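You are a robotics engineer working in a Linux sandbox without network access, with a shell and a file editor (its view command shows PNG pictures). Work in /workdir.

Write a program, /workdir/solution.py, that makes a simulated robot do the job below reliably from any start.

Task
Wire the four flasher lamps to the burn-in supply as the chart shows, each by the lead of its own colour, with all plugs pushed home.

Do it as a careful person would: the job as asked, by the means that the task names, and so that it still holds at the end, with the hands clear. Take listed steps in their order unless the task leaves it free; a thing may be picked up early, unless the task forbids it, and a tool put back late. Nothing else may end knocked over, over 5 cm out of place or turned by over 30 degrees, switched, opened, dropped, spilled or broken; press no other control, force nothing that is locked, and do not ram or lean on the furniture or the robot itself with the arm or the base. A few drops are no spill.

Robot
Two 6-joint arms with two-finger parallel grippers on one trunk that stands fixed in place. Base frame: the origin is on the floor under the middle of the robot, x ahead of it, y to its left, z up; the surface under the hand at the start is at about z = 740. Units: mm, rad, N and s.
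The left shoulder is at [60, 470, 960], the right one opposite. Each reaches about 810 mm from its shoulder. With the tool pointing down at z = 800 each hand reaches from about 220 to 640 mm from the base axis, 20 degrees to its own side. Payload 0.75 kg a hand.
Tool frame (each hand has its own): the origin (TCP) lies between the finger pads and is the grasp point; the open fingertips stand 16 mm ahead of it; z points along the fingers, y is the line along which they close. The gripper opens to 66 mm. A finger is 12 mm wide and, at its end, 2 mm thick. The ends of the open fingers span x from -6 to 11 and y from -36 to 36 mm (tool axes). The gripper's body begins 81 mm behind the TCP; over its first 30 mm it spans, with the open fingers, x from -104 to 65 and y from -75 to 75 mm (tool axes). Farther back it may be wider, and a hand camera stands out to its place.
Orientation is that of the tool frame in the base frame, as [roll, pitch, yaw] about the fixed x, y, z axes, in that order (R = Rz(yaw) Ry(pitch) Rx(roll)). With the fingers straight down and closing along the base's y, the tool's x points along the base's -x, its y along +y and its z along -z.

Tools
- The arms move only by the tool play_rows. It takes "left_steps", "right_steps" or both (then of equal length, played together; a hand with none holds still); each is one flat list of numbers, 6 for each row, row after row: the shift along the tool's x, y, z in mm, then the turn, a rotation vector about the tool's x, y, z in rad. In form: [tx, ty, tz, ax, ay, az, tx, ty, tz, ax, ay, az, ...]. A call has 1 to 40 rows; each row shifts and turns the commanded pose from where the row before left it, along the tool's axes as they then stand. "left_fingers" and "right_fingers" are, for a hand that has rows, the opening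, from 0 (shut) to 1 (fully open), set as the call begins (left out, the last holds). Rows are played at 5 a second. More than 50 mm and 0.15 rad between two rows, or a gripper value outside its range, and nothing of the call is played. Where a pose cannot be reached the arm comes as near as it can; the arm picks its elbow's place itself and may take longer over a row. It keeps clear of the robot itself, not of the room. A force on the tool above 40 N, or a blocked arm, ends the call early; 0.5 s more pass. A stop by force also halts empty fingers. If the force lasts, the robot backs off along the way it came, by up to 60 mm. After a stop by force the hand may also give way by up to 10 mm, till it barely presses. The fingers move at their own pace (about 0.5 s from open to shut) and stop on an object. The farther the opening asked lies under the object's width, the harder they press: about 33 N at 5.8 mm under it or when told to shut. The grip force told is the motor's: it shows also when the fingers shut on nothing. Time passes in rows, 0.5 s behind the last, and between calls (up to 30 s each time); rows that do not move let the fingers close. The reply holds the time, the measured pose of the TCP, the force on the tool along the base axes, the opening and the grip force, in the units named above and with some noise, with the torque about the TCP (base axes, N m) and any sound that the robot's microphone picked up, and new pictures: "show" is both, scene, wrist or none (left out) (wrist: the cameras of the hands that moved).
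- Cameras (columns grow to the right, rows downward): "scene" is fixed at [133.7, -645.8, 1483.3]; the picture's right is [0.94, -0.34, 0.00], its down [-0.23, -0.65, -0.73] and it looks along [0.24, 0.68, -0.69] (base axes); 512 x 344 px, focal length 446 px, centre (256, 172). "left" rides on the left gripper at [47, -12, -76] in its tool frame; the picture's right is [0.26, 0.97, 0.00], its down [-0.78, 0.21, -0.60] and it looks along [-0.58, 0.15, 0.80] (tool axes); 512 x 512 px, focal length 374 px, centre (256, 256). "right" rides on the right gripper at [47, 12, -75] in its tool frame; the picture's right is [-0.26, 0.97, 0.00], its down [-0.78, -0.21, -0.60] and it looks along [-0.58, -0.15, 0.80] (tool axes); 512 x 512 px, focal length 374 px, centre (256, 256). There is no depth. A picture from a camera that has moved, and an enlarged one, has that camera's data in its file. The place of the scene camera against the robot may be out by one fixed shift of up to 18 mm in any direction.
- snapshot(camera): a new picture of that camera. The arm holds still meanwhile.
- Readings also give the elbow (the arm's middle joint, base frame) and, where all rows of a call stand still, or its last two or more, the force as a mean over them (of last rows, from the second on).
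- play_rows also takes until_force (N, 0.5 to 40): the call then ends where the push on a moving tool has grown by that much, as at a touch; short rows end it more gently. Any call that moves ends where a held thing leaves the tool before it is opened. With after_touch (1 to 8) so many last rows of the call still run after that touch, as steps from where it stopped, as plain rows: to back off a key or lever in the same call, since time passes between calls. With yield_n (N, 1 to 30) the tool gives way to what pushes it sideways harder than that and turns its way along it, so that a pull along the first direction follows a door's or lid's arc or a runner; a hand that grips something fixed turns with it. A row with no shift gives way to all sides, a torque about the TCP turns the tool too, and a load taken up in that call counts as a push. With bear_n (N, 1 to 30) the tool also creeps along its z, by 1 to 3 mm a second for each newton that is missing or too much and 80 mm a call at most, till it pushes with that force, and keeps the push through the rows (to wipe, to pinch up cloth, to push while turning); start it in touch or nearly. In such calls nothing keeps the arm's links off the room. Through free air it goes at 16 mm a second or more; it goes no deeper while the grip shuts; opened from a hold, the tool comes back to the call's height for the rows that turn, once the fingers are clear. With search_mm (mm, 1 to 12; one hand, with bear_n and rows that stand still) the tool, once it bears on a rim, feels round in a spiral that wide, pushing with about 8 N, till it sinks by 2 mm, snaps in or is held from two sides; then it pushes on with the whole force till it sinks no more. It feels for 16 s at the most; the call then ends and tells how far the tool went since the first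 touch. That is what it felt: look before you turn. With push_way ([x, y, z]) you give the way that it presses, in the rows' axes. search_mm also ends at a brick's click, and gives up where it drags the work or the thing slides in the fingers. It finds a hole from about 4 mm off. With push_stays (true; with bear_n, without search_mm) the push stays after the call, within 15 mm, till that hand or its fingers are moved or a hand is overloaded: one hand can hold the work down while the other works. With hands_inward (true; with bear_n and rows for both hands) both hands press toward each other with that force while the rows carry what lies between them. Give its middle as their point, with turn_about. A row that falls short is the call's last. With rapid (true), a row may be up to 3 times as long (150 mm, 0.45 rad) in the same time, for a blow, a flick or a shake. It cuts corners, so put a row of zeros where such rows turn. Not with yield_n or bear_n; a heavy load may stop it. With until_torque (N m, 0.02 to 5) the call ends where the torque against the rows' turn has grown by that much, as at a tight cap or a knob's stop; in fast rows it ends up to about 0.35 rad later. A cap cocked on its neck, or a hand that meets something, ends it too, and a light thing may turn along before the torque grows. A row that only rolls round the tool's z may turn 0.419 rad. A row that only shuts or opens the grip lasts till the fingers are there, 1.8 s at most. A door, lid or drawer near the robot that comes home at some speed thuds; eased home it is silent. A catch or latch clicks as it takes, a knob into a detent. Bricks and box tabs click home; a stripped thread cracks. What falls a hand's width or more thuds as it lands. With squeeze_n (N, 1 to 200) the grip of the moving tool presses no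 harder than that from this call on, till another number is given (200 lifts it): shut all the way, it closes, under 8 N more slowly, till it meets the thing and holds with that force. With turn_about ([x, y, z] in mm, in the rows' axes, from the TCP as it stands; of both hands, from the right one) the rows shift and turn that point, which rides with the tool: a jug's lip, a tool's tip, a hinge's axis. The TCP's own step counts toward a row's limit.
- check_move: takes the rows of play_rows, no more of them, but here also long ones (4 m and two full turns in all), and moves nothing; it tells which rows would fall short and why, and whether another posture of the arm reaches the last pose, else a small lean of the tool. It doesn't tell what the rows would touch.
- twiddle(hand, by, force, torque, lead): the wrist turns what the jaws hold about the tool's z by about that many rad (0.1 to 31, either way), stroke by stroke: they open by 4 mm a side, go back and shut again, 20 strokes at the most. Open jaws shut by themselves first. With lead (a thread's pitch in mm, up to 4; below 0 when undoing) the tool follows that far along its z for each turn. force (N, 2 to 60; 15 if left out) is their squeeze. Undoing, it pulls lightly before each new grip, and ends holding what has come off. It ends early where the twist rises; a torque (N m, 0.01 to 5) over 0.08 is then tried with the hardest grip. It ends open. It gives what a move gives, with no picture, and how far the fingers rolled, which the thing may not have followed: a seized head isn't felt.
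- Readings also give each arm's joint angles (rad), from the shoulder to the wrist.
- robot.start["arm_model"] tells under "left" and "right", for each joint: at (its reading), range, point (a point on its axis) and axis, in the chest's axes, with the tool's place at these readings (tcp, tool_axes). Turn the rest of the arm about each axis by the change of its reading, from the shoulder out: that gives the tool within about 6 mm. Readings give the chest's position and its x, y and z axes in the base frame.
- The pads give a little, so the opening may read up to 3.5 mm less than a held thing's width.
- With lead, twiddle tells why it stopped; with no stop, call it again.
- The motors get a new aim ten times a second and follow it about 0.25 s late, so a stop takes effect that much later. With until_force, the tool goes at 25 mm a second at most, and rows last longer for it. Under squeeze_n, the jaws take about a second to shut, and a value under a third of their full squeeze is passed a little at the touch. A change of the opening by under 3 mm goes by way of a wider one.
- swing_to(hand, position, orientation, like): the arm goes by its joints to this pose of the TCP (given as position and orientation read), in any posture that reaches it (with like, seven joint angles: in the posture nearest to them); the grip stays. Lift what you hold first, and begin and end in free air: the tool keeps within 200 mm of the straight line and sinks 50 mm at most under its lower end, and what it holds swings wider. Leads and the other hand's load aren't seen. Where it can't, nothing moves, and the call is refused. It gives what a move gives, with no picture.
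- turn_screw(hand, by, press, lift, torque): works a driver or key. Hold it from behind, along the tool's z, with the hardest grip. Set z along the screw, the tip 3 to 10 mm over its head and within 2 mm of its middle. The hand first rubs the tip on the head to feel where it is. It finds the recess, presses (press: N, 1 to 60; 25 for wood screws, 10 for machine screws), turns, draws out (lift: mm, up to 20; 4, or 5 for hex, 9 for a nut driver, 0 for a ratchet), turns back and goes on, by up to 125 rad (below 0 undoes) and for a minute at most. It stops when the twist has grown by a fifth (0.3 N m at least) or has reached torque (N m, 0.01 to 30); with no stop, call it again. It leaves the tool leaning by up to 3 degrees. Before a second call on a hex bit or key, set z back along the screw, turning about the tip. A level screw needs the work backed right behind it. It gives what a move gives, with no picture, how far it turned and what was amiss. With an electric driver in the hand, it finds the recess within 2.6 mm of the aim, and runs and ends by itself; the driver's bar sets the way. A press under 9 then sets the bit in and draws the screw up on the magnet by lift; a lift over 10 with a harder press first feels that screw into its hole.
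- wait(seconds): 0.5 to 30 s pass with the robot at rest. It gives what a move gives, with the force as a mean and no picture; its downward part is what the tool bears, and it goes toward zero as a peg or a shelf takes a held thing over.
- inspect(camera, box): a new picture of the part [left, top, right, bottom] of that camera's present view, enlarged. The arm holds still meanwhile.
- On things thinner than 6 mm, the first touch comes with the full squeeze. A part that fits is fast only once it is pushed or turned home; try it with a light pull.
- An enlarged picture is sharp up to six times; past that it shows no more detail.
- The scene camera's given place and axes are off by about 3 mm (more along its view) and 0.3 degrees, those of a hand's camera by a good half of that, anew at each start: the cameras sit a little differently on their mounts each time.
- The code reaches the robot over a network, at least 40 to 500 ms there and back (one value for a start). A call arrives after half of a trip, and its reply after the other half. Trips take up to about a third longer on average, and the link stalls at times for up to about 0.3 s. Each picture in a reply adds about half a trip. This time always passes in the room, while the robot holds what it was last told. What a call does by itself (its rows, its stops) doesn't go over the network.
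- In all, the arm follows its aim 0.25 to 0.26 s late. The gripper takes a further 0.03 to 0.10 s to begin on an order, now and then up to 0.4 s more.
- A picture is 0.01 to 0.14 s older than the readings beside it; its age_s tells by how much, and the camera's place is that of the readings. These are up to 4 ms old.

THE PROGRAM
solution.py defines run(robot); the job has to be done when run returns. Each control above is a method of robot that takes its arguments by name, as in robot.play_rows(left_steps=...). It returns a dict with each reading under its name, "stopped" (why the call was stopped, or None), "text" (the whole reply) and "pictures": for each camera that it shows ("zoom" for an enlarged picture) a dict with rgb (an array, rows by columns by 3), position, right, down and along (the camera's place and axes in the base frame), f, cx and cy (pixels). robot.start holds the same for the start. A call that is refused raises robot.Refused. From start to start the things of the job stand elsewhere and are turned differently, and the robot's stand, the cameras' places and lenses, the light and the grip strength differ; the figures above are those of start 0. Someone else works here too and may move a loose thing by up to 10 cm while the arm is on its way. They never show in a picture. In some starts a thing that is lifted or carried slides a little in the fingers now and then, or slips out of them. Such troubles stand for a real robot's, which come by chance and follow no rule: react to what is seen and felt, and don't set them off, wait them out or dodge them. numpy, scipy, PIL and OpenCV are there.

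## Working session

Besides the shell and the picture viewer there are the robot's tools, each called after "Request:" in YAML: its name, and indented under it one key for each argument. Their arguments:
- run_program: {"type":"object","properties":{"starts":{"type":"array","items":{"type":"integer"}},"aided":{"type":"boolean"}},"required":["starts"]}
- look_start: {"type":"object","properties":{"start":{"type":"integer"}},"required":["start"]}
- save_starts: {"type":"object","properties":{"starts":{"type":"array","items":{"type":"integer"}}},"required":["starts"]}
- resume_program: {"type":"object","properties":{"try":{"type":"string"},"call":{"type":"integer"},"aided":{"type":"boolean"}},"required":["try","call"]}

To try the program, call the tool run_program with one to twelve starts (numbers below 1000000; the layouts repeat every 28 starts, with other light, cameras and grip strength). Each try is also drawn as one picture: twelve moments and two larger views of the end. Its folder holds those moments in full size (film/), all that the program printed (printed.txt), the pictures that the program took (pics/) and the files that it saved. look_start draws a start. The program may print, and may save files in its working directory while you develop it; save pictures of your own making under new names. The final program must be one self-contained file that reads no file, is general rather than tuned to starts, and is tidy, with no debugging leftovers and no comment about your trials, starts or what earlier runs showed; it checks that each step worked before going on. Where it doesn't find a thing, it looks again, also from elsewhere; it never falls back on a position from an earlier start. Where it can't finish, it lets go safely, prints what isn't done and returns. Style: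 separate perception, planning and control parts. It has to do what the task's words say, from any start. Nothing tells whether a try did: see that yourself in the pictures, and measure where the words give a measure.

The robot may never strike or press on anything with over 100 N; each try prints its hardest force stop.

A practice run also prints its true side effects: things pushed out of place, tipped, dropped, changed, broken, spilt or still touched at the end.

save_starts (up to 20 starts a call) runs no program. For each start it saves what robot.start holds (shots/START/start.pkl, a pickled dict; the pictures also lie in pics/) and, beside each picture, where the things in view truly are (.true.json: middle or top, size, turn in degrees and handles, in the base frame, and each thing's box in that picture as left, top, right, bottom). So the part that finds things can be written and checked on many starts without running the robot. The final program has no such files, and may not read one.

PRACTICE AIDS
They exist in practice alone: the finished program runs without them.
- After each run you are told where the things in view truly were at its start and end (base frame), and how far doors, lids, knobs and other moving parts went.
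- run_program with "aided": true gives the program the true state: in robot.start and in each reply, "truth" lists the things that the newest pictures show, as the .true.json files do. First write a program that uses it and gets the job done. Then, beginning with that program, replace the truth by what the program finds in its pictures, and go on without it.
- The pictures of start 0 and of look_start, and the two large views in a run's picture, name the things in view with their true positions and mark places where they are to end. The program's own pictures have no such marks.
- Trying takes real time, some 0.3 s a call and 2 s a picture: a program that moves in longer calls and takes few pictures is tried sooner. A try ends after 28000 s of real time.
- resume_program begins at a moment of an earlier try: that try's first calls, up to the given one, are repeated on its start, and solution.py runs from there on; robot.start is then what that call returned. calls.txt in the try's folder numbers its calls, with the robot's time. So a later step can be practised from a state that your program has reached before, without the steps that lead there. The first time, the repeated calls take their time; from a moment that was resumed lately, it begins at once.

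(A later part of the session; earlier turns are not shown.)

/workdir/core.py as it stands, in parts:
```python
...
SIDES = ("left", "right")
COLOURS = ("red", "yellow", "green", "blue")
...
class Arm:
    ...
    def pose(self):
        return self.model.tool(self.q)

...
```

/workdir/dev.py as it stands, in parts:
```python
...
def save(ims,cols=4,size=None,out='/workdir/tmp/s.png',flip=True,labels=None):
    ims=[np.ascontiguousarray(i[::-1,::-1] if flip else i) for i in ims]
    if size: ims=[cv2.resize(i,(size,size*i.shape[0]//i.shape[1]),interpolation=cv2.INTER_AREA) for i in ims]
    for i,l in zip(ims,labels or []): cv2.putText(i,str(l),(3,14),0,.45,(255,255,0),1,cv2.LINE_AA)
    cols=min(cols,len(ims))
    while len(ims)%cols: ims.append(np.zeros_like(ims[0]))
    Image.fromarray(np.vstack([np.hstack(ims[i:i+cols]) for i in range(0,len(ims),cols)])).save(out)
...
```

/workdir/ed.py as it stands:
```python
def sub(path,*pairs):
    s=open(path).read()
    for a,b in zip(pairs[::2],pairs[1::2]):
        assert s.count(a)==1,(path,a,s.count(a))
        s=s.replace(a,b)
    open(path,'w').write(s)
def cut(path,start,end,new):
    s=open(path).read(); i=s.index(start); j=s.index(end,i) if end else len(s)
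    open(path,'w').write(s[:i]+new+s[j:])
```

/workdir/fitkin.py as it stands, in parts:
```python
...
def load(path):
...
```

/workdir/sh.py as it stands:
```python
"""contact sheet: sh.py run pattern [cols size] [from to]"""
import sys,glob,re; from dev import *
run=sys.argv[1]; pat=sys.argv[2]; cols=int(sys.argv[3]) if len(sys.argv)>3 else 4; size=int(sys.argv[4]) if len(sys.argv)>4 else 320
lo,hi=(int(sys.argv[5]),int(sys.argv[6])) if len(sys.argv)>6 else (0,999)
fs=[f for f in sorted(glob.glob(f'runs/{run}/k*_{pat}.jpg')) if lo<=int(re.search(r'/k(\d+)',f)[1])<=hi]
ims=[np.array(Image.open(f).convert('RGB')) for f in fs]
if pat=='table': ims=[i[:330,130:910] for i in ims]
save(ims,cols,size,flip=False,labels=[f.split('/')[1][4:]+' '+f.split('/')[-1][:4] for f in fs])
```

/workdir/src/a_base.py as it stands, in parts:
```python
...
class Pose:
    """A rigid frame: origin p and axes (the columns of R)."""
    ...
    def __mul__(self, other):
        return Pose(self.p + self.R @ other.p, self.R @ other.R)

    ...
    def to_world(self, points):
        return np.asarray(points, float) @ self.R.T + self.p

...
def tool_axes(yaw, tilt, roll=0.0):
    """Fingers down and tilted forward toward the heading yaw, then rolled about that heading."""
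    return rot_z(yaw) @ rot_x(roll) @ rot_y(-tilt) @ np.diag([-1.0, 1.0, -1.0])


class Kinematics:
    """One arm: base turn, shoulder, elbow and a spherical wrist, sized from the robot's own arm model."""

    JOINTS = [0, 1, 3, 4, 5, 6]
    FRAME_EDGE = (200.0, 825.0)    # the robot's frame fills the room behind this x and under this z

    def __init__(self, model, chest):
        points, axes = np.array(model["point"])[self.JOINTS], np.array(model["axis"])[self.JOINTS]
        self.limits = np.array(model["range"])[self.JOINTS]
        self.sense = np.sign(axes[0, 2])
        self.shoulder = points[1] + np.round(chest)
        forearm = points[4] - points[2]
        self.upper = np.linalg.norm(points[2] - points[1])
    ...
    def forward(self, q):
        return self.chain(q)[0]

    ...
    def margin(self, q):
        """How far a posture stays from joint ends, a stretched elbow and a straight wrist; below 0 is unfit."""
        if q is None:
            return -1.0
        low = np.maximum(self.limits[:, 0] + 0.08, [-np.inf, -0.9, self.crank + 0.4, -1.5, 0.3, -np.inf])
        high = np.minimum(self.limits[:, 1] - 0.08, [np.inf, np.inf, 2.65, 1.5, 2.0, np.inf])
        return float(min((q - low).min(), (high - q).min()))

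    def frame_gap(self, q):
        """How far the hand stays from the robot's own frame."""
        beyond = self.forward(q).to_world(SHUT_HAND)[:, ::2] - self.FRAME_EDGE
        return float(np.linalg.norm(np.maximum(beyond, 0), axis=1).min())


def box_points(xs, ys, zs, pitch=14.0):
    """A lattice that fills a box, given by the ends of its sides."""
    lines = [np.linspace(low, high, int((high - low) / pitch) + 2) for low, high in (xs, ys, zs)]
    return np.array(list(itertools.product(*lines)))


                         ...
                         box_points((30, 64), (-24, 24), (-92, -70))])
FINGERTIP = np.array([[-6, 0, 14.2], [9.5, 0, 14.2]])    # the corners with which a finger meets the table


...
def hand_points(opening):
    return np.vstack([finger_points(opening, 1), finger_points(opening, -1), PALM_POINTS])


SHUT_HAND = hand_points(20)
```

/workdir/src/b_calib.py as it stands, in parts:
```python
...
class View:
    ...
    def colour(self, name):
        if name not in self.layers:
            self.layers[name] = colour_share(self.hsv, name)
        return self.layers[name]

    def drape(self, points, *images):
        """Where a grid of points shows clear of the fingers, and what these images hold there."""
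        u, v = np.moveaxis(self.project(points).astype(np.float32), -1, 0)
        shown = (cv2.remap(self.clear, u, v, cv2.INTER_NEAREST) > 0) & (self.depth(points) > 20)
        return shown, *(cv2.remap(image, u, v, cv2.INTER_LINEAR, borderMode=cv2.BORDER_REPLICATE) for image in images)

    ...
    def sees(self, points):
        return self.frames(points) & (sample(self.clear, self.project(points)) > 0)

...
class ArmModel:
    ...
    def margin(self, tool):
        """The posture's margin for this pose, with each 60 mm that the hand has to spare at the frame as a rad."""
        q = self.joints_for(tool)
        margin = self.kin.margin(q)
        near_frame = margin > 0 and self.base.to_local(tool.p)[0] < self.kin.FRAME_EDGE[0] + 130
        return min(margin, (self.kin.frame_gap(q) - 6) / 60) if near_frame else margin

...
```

```bash
cd /workdir; python - <<'E'
from ed import *
sub('src/a_base.py',
"FRAME_EDGE = (200.0, 825.0)","FRAME_EDGE = (171.0, 819.0)",
"self.forward(q).to_world(SHUT_HAND)","self.forward(q).to_world(OPEN_HAND)",
"SHUT_HAND = hand_points(20)","OPEN_HAND = hand_points(66)",
"FINGERTIP = np.array([[-6, 0, 14.2], [9.5, 0, 14.2]])    # the corners with which a finger meets the table\n","FINGERTIP = np.array([[-6, 0, 14.2], [9.5, 0, 14.2]])    # the corners with which a finger meets the table\n")
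sub('src/b_calib.py',"self.kin.FRAME_EDGE[0] + 130","self.kin.FRAME_EDGE[0] + 150","(self.kin.frame_gap(q) - 6) / 60","(self.kin.frame_gap(q) - 10) / 60")
E
./build.sh; ls runs | tail -30; ls runs/019_start18 | head -80; python sh.py 019_start18 table 3 520
```

```text
014_start0
015_start0
016_start0
017_start1
017_start12
017_start18
017_start2
017_start21
017_start22
017_start23
017_start5
018_start0
019_start1
019_start11
019_start12
019_start14
019_start16
019_start18
019_start2
019_start21
019_start5
019_start9
020_start0
020_start5
021_start11
022_start11
023_start11
023_start26
023_start3
023_start7
calls.txt
ck_100.pkl
ck_137.pkl
ck_168.pkl
ck_183.pkl
ck_198.pkl
ck_213.pkl
ck_238.pkl
ck_254.pkl
ck_26.pkl
ck_270.pkl
ck_28.pkl
ck_286.pkl
ck_301.pkl
ck_308.pkl
ck_321.pkl
ck_333.pkl
ck_349.pkl
ck_364.pkl
ck_391.pkl
ck_416.pkl
ck_43.pkl
ck_431.pkl
ck_456.pkl
ck_481.pkl
ck_513.pkl
ck_526.pkl
ck_533.pkl
ck_541.pkl
ck_548.pkl
ck_555.pkl
ck_563.pkl
ck_579.pkl
ck_58.pkl
ck_605.pkl
ck_617.pkl
ck_633.pkl
ck_659.pkl
ck_73.pkl
film
film.png
k001_table.jpg
k001_table.pkl
k002_hover.jpg
k002_hover.pkl
k003_table.jpg
k003_table.pkl
k004_hover.jpg
k004_hover.pkl
k005_table.jpg
k005_table.pkl
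k006_hover.jpg
k006_hover.pkl
k007_table.jpg
k007_table.pkl
k008_hover.jpg
k008_hover.pkl
k009_sight.jpg
k009_sight.pkl
k010_table.jpg
k010_table.pkl
k011_hover.jpg
k011_hover.pkl
k012_sight.jpg
k012_sight.pkl
k013_table.jpg
k013_table.pkl
k014_hover.jpg
k014_hover.pkl
k015_sight.jpg
k015_sight.pkl
k016_table.jpg
k016_table.pkl
k017_hover.jpg
k017_hover.pkl
k018_table.jpg
k018_table.pkl
k019_hover.jpg
k019_hover.pkl
k020_table.jpg
```

View /workdir/tmp/s.png

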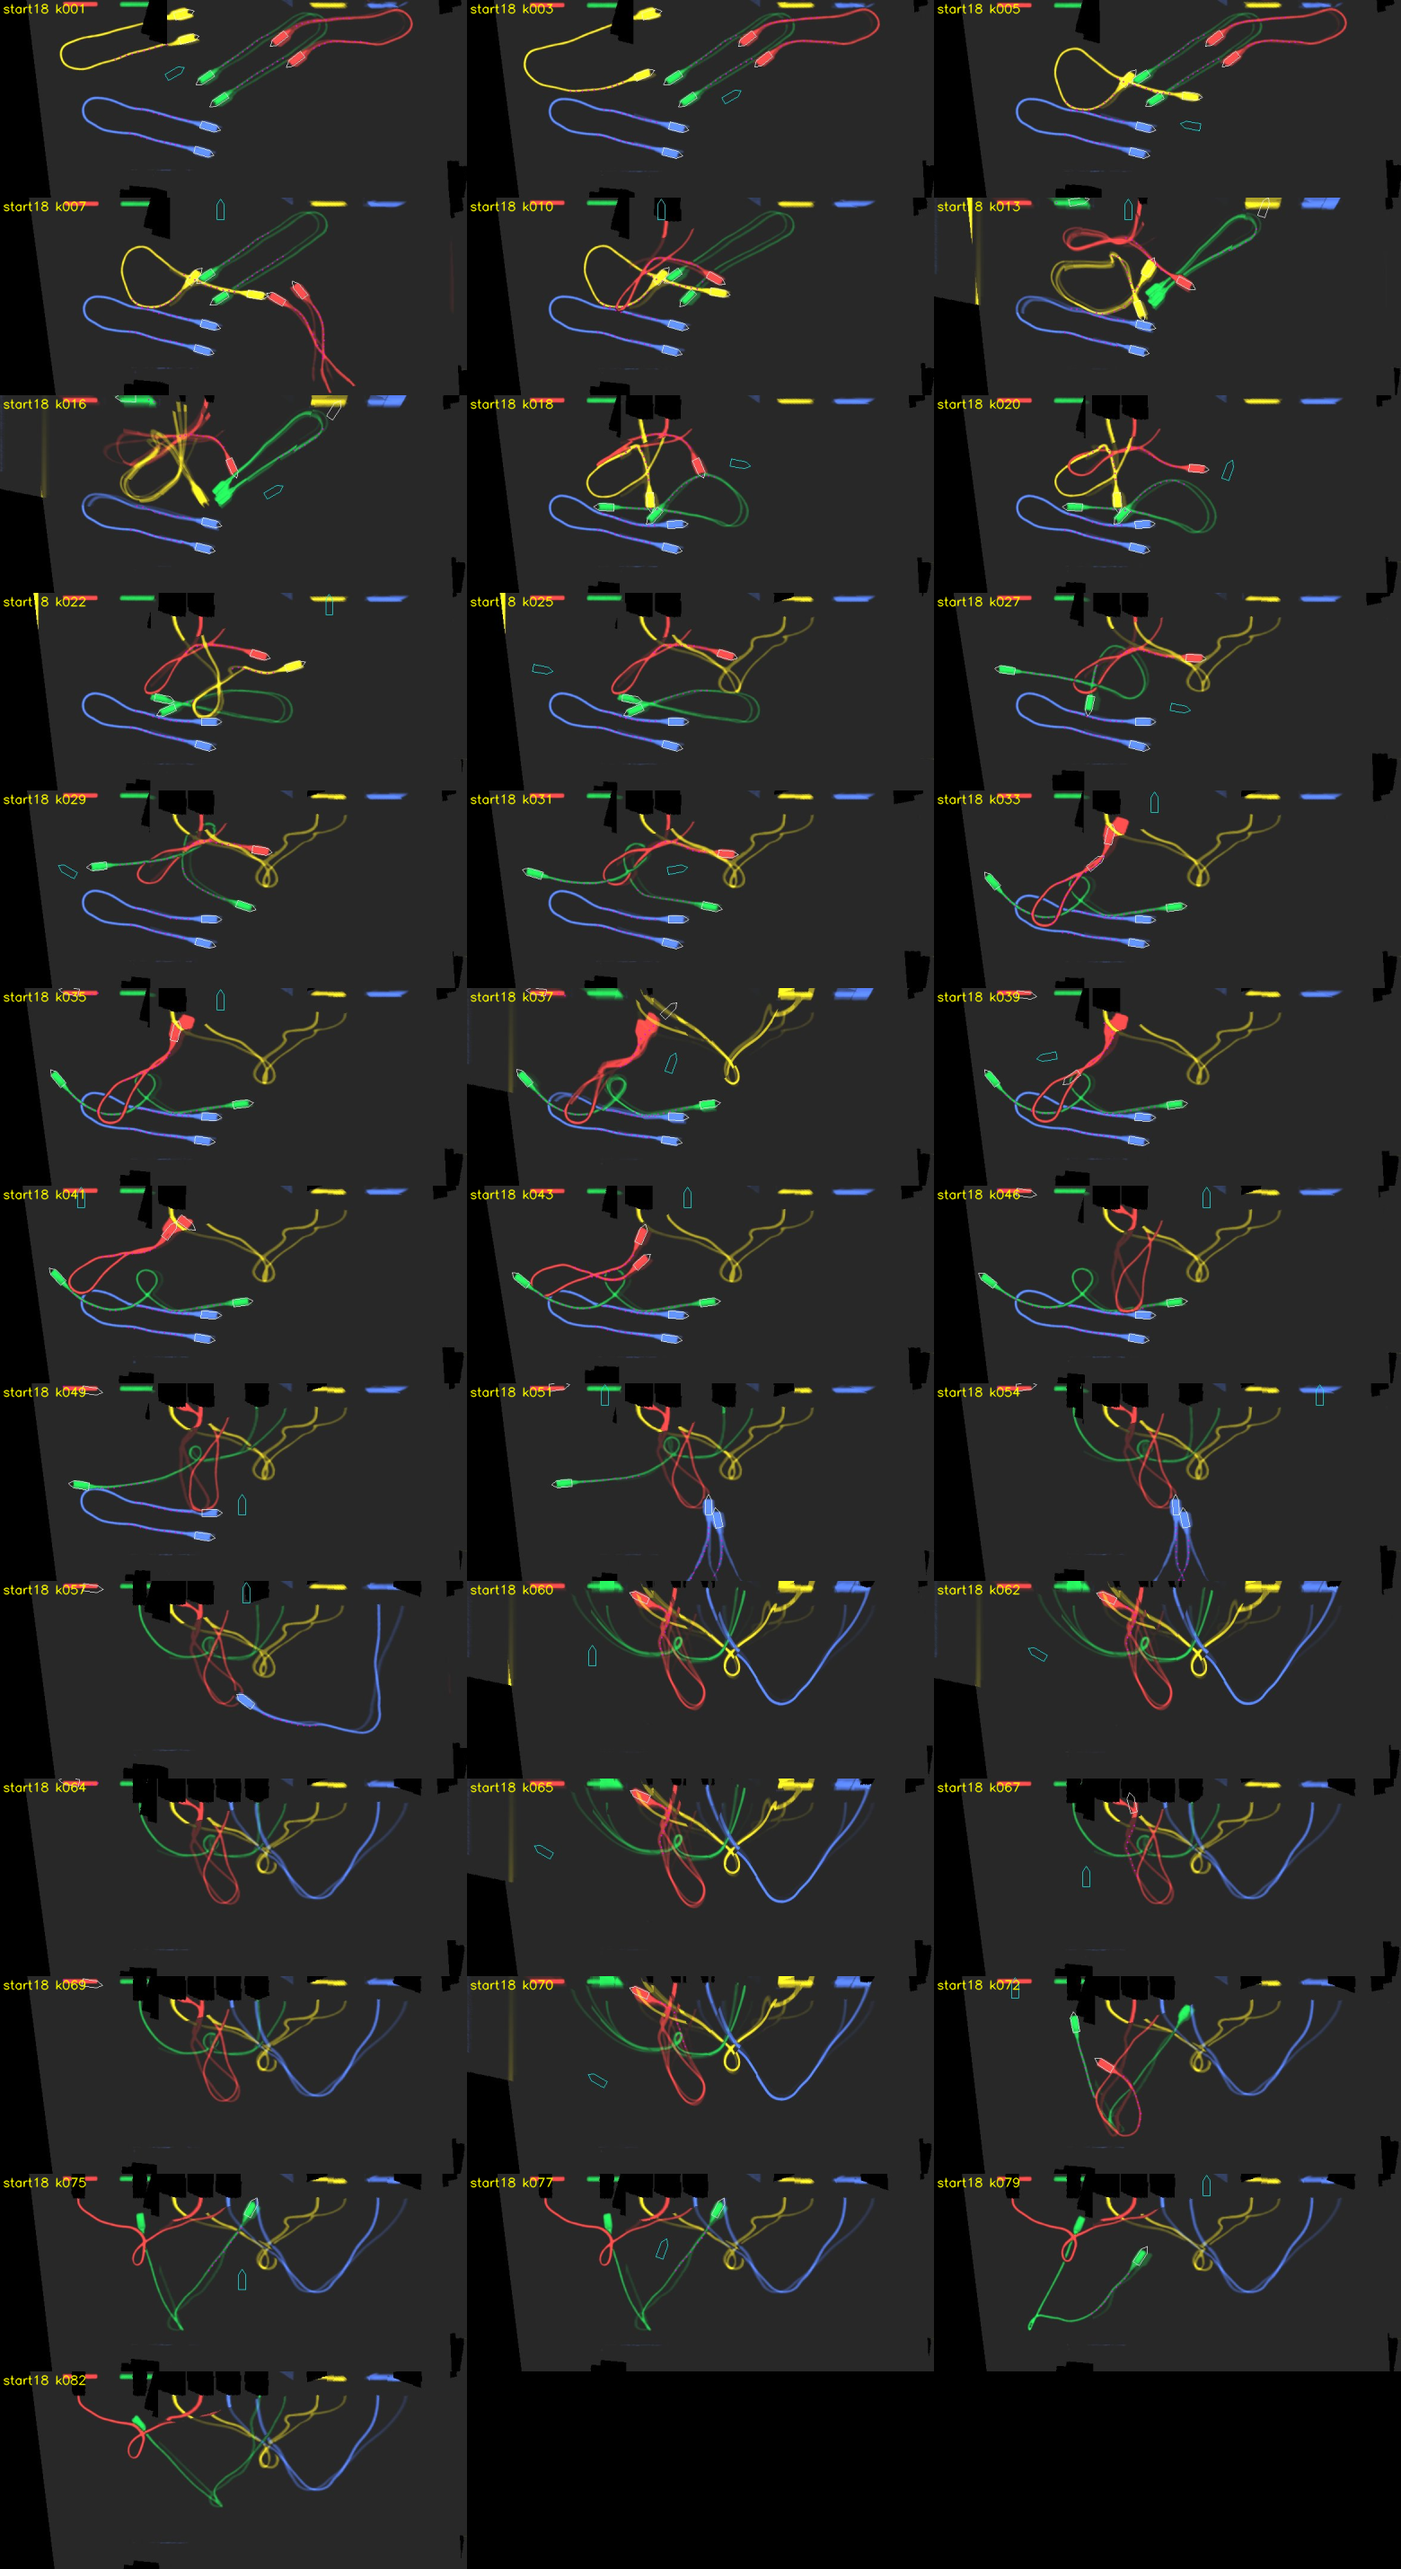

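```bash
cd /workdir; cat > t_hull.py <<'E'
from dev import *
import glob
cols=dict(red=(255,40,40),yellow=(255,230,0),green=(0,220,60),blue=(60,110,255))
def carve(views, points, blur):
    logs, votes = 0.0, 0
    for view in views:
        own=[np.minimum(cv2.dilate(view.colour(c), np.ones((blur,blur)))/0.6,1) for c in COLOURS]
        cover=cv2.dilate(np.max(own,0),np.ones((3,3)))
        near=[cv2.dilate(o,np.ones((3,3))) for o in own]
        shown, cover, *shares = view.drape(points, cover, *own,*near)
        shares,near=np.array(shares[:4]),np.array(shares[4:])
        tells = shown & (near > cover-0.5)
        logs, votes = logs + tells*np.log(shares+0.05), votes+tells
    return np.exp(logs/np.maximum(votes,1))*(votes>0), votes
H=np.arange(2,60,4.)
x,z,y=np.meshgrid(np.arange(-330,0,2.),H,np.arange(-400,400,2.))
P=np.stack([x,y,z],-1)
def show(views):
    t=time.time(); v,n=carve(views,P.reshape(-1,400,3),2); v=v.reshape(4,len(H),-1,400); n=n.reshape(v.shape)
    v=v*((n>=2)|(H[:,None,None]<8)); print(time.time()-t)
    m=v.max(1); w=np.maximum(v-.45,0)**2; h=(w*H[:,None,None]).sum(1)/(w.sum(1)+1e-9)
    a=np.clip(sum((m[k]>.45)[...,None]*m[k][...,None]*np.array(cols[c]) for k,c in enumerate(COLOURS))+30*(n[:,0].max(0)>0)[...,None]+15*(n[:,0].max(0)>1)[...,None],0,255).astype(np.uint8)
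    b=cv2.applyColorMap(np.uint8(np.clip(h.max(0)*5,0,255)),cv2.COLORMAP_JET)[...,::-1]*(m.max(0)>.45)[...,None]
    return [cv2.resize(i.astype(np.uint8),None,fx=2,fy=2,interpolation=cv2.INTER_NEAREST) for i in (a,b)]
if __name__=='__main__':
    views,sockets,pl=pickle.load(open('runs/019_start18/k060_table.pkl','rb'))
    for v in views: print(v.side,v.pose.p,v.pose.R[:,2],v.f)
    ims=show(views[:2])+show([views[i] for i in (0,1,2,4)])+show(views)
    save(ims,2)
    save([v.rgb*(0.5+0.5*v.clear[...,None]).astype(float).round(1).clip(0,1).astype(np.float32).__mul__(1).astype(np.float32) .astype(np.float32) for v in views][:0]+[np.uint8(v.rgb*(0.5+0.5*v.clear[...,None])) for v in views],3,out='tmp/s2.png')
E
python t_hull.py
```

```text
left [-207.85  212.57  412.42] [ 0.08 -0.35 -0.93] 374.0
right [-211.61 -412.39  411.95] [ 0.22  0.29 -0.93] 374.0
left [-310.23  -13.52  192.13] [ 0.63  0.38 -0.67] 374.0
left [-202.51 -111.32  179.72] [ 0.24  0.72 -0.65] 374.0
right [-340.86  -91.23  191.67] [ 0.73  0.01 -0.68] 374.0
right [-345.12  -88.12  187.85] [ 0.73 -0.01 -0.68] 374.0
0.3262929916381836
0.4124791622161865
0.5084178447723389
```

View /workdir/tmp/s.png

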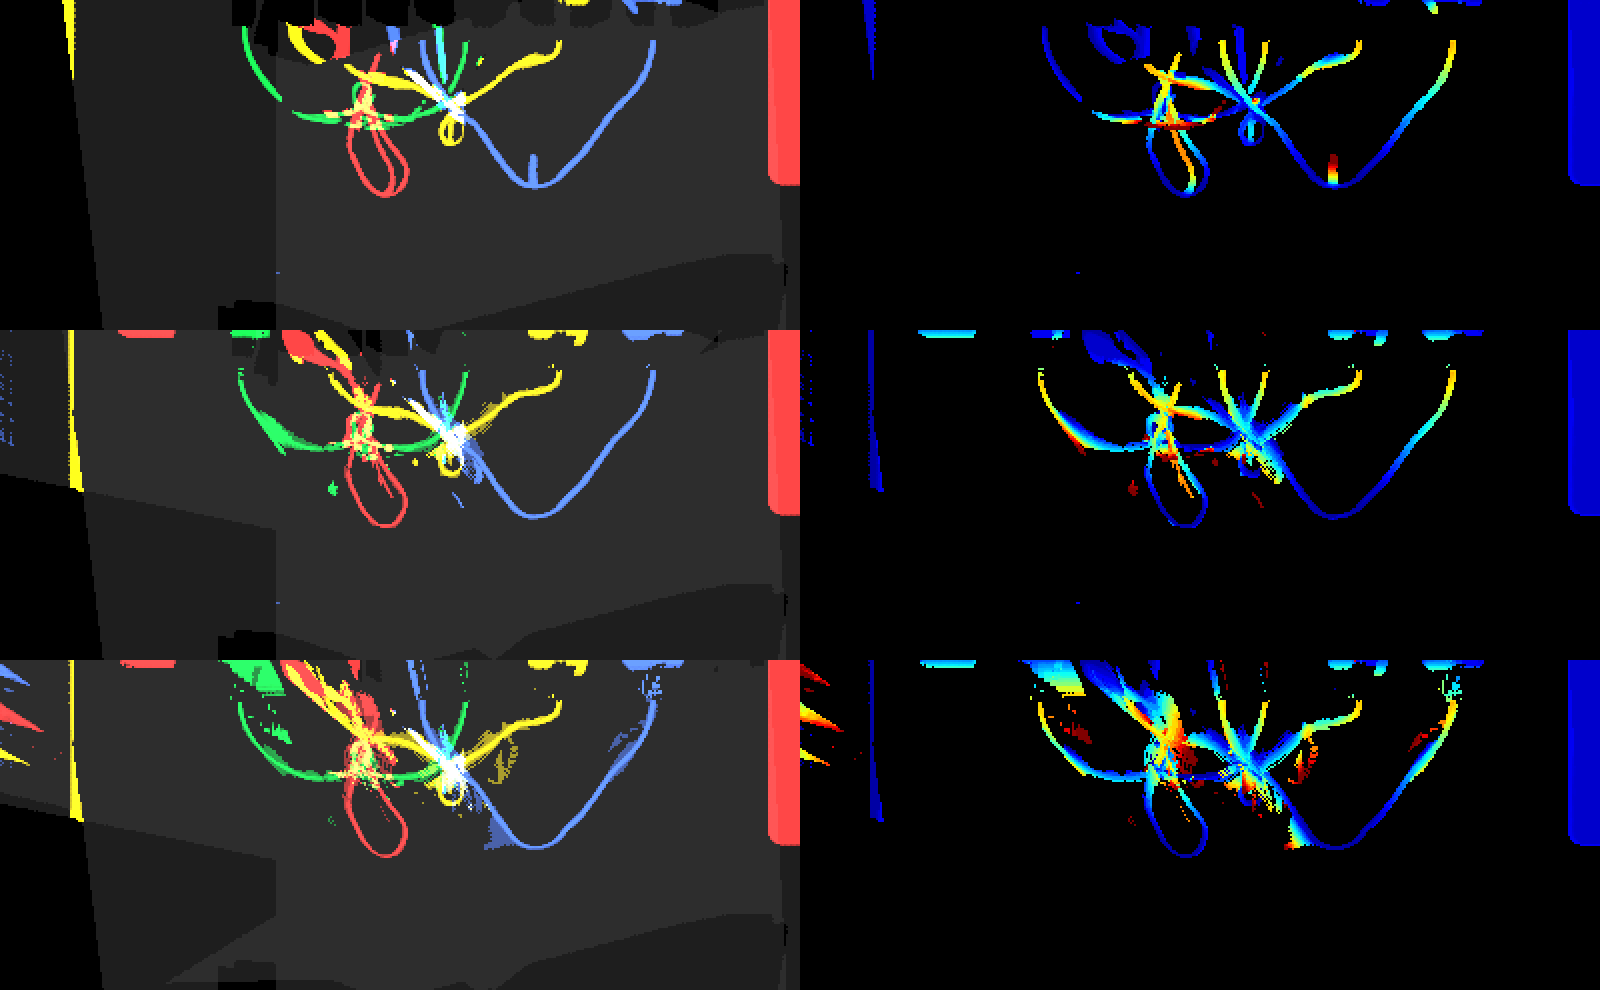

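View /workdir/tmp/s2.png

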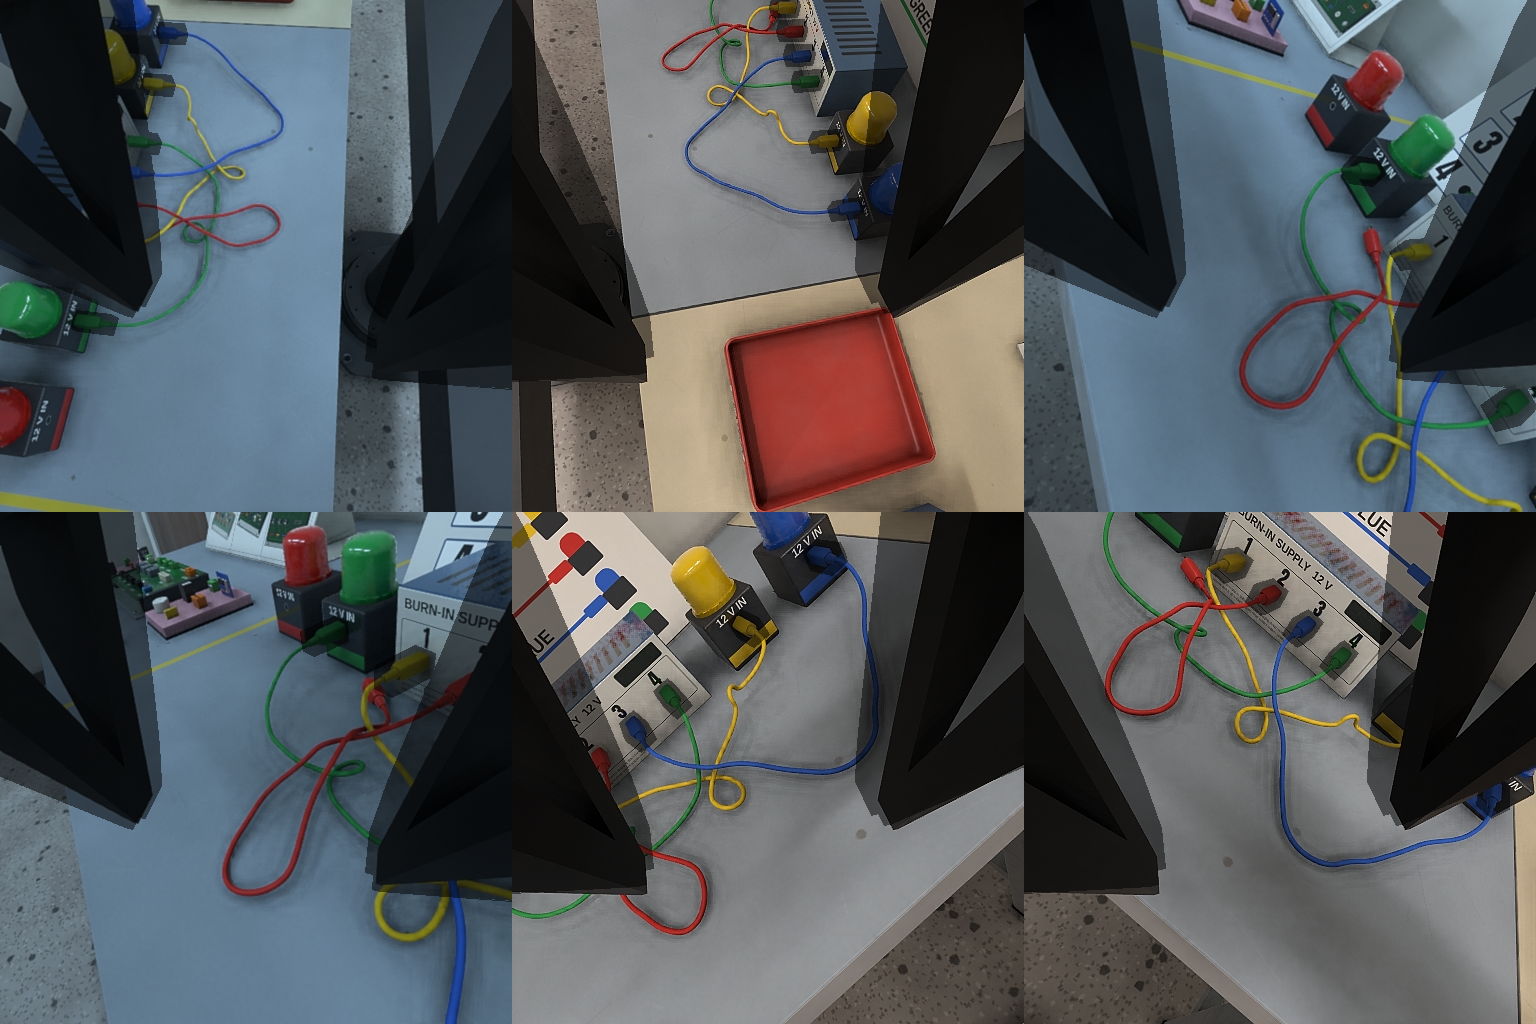

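```bash
cd /workdir; cat > t_view.py <<'E'
from dev import *
import copy
run=sys.argv[1]
views,sockets,pl=pickle.load(open(f'runs/{run}/k001_table.pkl','rb'))
print('base',pl.models['left'].base.p)
pts=box_points((-250,-10),(-300,300),(4,30),30.)
def info(view):
    ray=pts-view.pose.p; d=np.linalg.norm(ray,axis=1); r=ray/d[:,None]
    return (np.eye(3)-r[:,:,None]*r[:,None,:])*(view.sees(pts)*np.minimum(view.f/d,1.2)**2)[:,None,None]
t=time.time(); opts={}
for side,v0 in zip(SIDES,views):
    m=pl.models[side]; o=[]
    for x,y,z,yaw,tilt,roll in itertools.product((240,300,360),(0,90,180,270),(980,1050,1120),np.linspace(-2,1.2,9),(-.6,-.3,0,.3,.6),(-.4,-.2,0,.2,.4)):
        s=1 if side=='left' else -1
        tool=m.base*Pose([x,s*y,z],tool_axes(s*yaw,tilt,s*roll))
        if m.margin(tool)>0.12:
            v=copy.copy(v0); v.pose=tool*m.mount; o.append(((x,y,z,yaw,tilt,roll),info(v),v))
    opts[side]=o; print(side,len(o),time.time()-t)
M=info(views[0])+info(views[1]); chosen=list(views[:2])
sc=lambda M:np.log(np.linalg.det(M+0.03*np.eye(3))).mean()
def stat(): n=sum(v.sees(pts).astype(int) for v in chosen); print('   score',round(sc(M),2),[round((n>=k).mean(),2) for k in (1,2,3,4)])
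stat(); ims=[]
for r in range(2):
    for side in SIDES:
        p,I,v=max(opts[side],key=lambda o:sc(M+o[1])); M=M+I; chosen.append(v); print(side,np.array(p),v.pose.p,v.sees(pts).mean().round(2)); stat()
x,y=np.meshgrid(np.arange(-300,0,2.),np.arange(-400,400,2.),indexing='ij'); G=np.stack([x,y,0*x+4],-1)
save([np.dstack([np.uint8(v.sees(G)*200+30)]*3) for v in chosen],3)
E
python t_view.py 019_start18; python t_view.py 019_start5 | tail -9
```

```text
base [-521.78 -105.66 -744.24]
left 5273 1.349822998046875
right 5220 2.788356065750122
   score -2.44 [np.float64(0.98), np.float64(0.6), np.float64(0.0), np.float64(0.0)]
left [360.    0.  980.    1.2  -0.3   0. ] [-157.77 -128.61  321.58] 0.71
   score -0.6 [np.float64(1.0), np.float64(0.91), np.float64(0.38), np.float64(0.0)]
right [240.  180.  980.   -1.6   0.    0.4] [-321.57 -331.66  301.65] 0.99
   score 0.51 [np.float64(1.0), np.float64(1.0), np.float64(0.91), np.float64(0.38)]
left [240.  270.  980.   -1.6  -0.3   0.4] [-324.71  190.04  308.63] 0.9
   score 1.53 [np.float64(1.0), np.float64(1.0), np.float64(0.97), np.float64(0.83)]
right [360.  180.  980.   -1.6   0.    0. ] [-173.1  -331.64  312.05] 0.96
   score 2.16 [np.float64(1.0), np.float64(1.0), np.float64(1.0), np.float64(0.97)]
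   score -1.94 [np.float64(0.99), np.float64(0.75), np.float64(0.0), np.float64(0.0)]
left [240.  270.  980.   -1.6   0.    0.2] [-254.48  262.79  307.75] 0.89
   score -0.39 [np.float64(1.0), np.float64(0.91), np.float64(0.72), np.float64(0.0)]
right [360.  180.  980.   -1.6   0.   -0.2] [-106.52 -284.26  313.93] 0.9
   score 0.95 [np.float64(1.0), np.float64(0.99), np.float64(0.87), np.float64(0.67)]
left [360.  270.  980.   -1.6   0.   -0.2] [-104.59  261.64  313.01] 0.87
   score 1.66 [np.float64(1.0), np.float64(1.0), np.float64(0.91), np.float64(0.84)]
right [240.  180.  980.   -2.   -0.3   0.4] [-261.93 -276.92  310.86] 0.92
   score 2.38 [np.float64(1.0), np.float64(1.0), np.float64(0.98), np.float64(0.9)]
```

View /workdir/tmp/s.png

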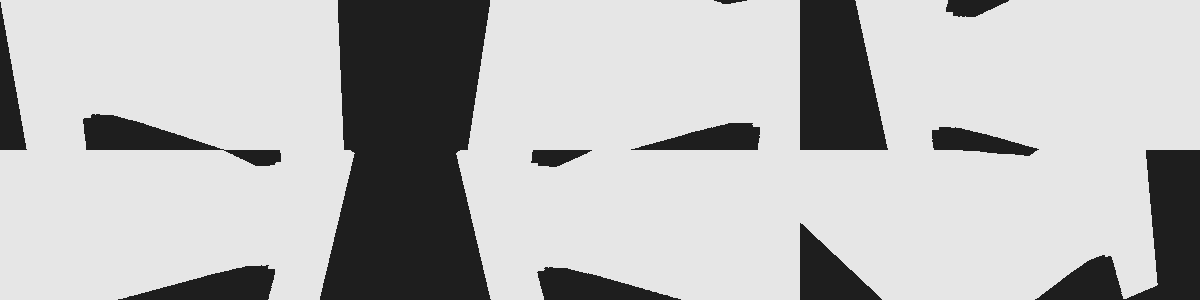

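```bash
cd /workdir; grep -h "!!" runs/019_*/log.txt | sed 's/.*!! [0-9]* //' | cut -c1-150 | sed 's/[0-9.]\+/N/g' | sort | uniq -c | sort -rn | head -20; grep -h -B6 -A6 "pop" runs/019_start18/log.txt | cut -c1-170 | head -70
```

```text
     11 {'left hand out of reach, approached as far as the arm can': "row N (row N: the arm would meet the robot's body; short by N mm and N rad)"}
      5 {'right hand out of reach, approached as far as the arm can': "row N (row N: the arm would meet the robot's body; short by N mm and N rad)"}
      5 {'heard': 'pop'}
      2 {'stopped in row N (left hand)': 'the held thing left the tool; the commanded pose is now the measured one'}
      2 {'stopped in row N (left hand)': 'the force on the tool passed its limit at N N (the readings are from after the stop); the commanded pose is now the
      2 {'heard': 'pop, pop'}
   push 13 [16.7 -0.6  1. ] -24 
   push -5 [15.2 -0.2  0. ] 5 
   push 0 [14.1 -0.5 -0. ] -4 
   !! 124 {'stopped in row 5 (left hand)': 'the force on the tool passed its limit at 40 N (the readings are from after the stop); the commanded pose is now the measured 
STOP [-20.9  68.   53.1] [-2.8  2.4  1.1] 11.5
PRINT Trying again, as the left arm was stopped: stopped in row 5 (left hand): the force on the tool passed its limit at 40 N (the readings are from after the stop); the 
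   !! 125 {'heard': 'pop'}
overlaps {'r<g': 5, 'y<g': 2, 'g<r': 373}
tasks [(3.2, 'r', -136, 'l'), (4.4, 'y', -96, 's'), (5.8, 'g', 3, 's'), (6.4, 'y', -185, 's'), (8.6, 'b', -246, 'l')]
== k13 call 137 t 528 y(-96,26,-32|0.78) y(-186,43,-161|0.77) r(-137,-39,-119|0.99) b(-204,28,-104|0.97) b(-247,39,-104|0.94) g(8,140,-79|0.53) g(4,-165,-21|0.00)
MOVE yellow [-96.2  25.9   3.4] ('yellow', 'body', 'left') 2.6 -> supply cost 2.7
hover 1.0 [-0.4 -0.9  1.7] 5.1 [-0.4 -0.2  0. ]
grip [ 0.3  0.4 -0.4] 11.0
--
overlaps {'r<y': 137, 'r<g': 65, 'y<r': 18, 'g<r': 65, 'g<y': 4}
tasks [(2.5, 'r', -95, 'l'), (12.3, 'b', -246, 'l'), (12.8, 'g', -184, 's'), (14.8, 'b', -203, 's'), (16.8, 'b', -246, 's')]
== k31 call 286 t 982 r(-95,-54,-95|0.79) b(-204,29,-91|0.98) b(-246,39,-104|0.96) g(-123,289,74|0.99) g(-184,-28,-102|0.95)
MOVE red [-95.1 -54.4   4.9] ('red', 5, 'left') 4.6 -> (array([-118.,   30.,    6.]), -80) cost 6.7
hover cable [ 0. -3.  0.]
grip [ 1.5 -1.1  0.2] 1.8
   !! 294 {'heard': 'pop'}
PRINT The plug has come out of the red lead's socket on the supply.
overlaps {'r<y': 153, 'r<g': 14, 'y<r': 5, 'g<r': 30, 'b<r': 22, 'b<g': 7}
tasks [(6.3, 'r', -103, 's'), (7.8, 'r', -53, 'l'), (8.3, 'g', -181, 's'), (11.6, 'b', -245, 'l'), (12.3, 'r', -53, 's')]
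== k33 call 301 t 1033 r(-103,113,-52|0.67) r(-53,94,-13|0.65) b(-204,28,-92|0.99) b(-245,40,-98|0.84) g(-132,300,40|1.00) g(-181,-23,-83|0.91)
MOVE red [-103.1  112.6    8.9] ('red', 'body', 'left') 1.0 -> supply cost 1.1
hover 0.23 [ 4.1 -1.3  0.2] 8.5 [-15.9  -6.2   0.9]
--
tasks [(2.5, 'r', -11, 'l')]
== k70 call 563 t 1696 r(-11,110,66|0.86)
MOVE red [-11.2 110.4   3.2] ('red', 5, 'left') 12.0 -> (array([-157.,  180.,    6.]), 60) cost 14.3
hover cable [0. 7. 0.]
again [-2.6 -1.1 -4.2]
grip [-2.  -1.  -3.3] 2.1
   !! 572 {'heard': 'pop, pop'}
PRINT The plug has come out of the green lead's socket on the supply.
overlaps {'r<y': 14, 'r<g': 62, 'y<r': 27, 'y<g': 20, 'y<b': 72, 'g<r': 54, 'g<y': 7, 'g<b': 47, 'b<y': 8, 'b<g': 1}
tasks [(2.5, 'r', -130, 'l'), (10.2, 'g', -56, 's')]
== k72 call 579 t 1752 r(-131,114,58|0.78) g(-56,156,10|1.00)
MOVE red [-130.8  113.7    4.7] ('red', 'body', 'left') 0.0 -> lamp cost 0.3
hover 0.9 [ 0.6 -0.9  0.8] 5.36 [-25.9  -0.5   0.1]
```

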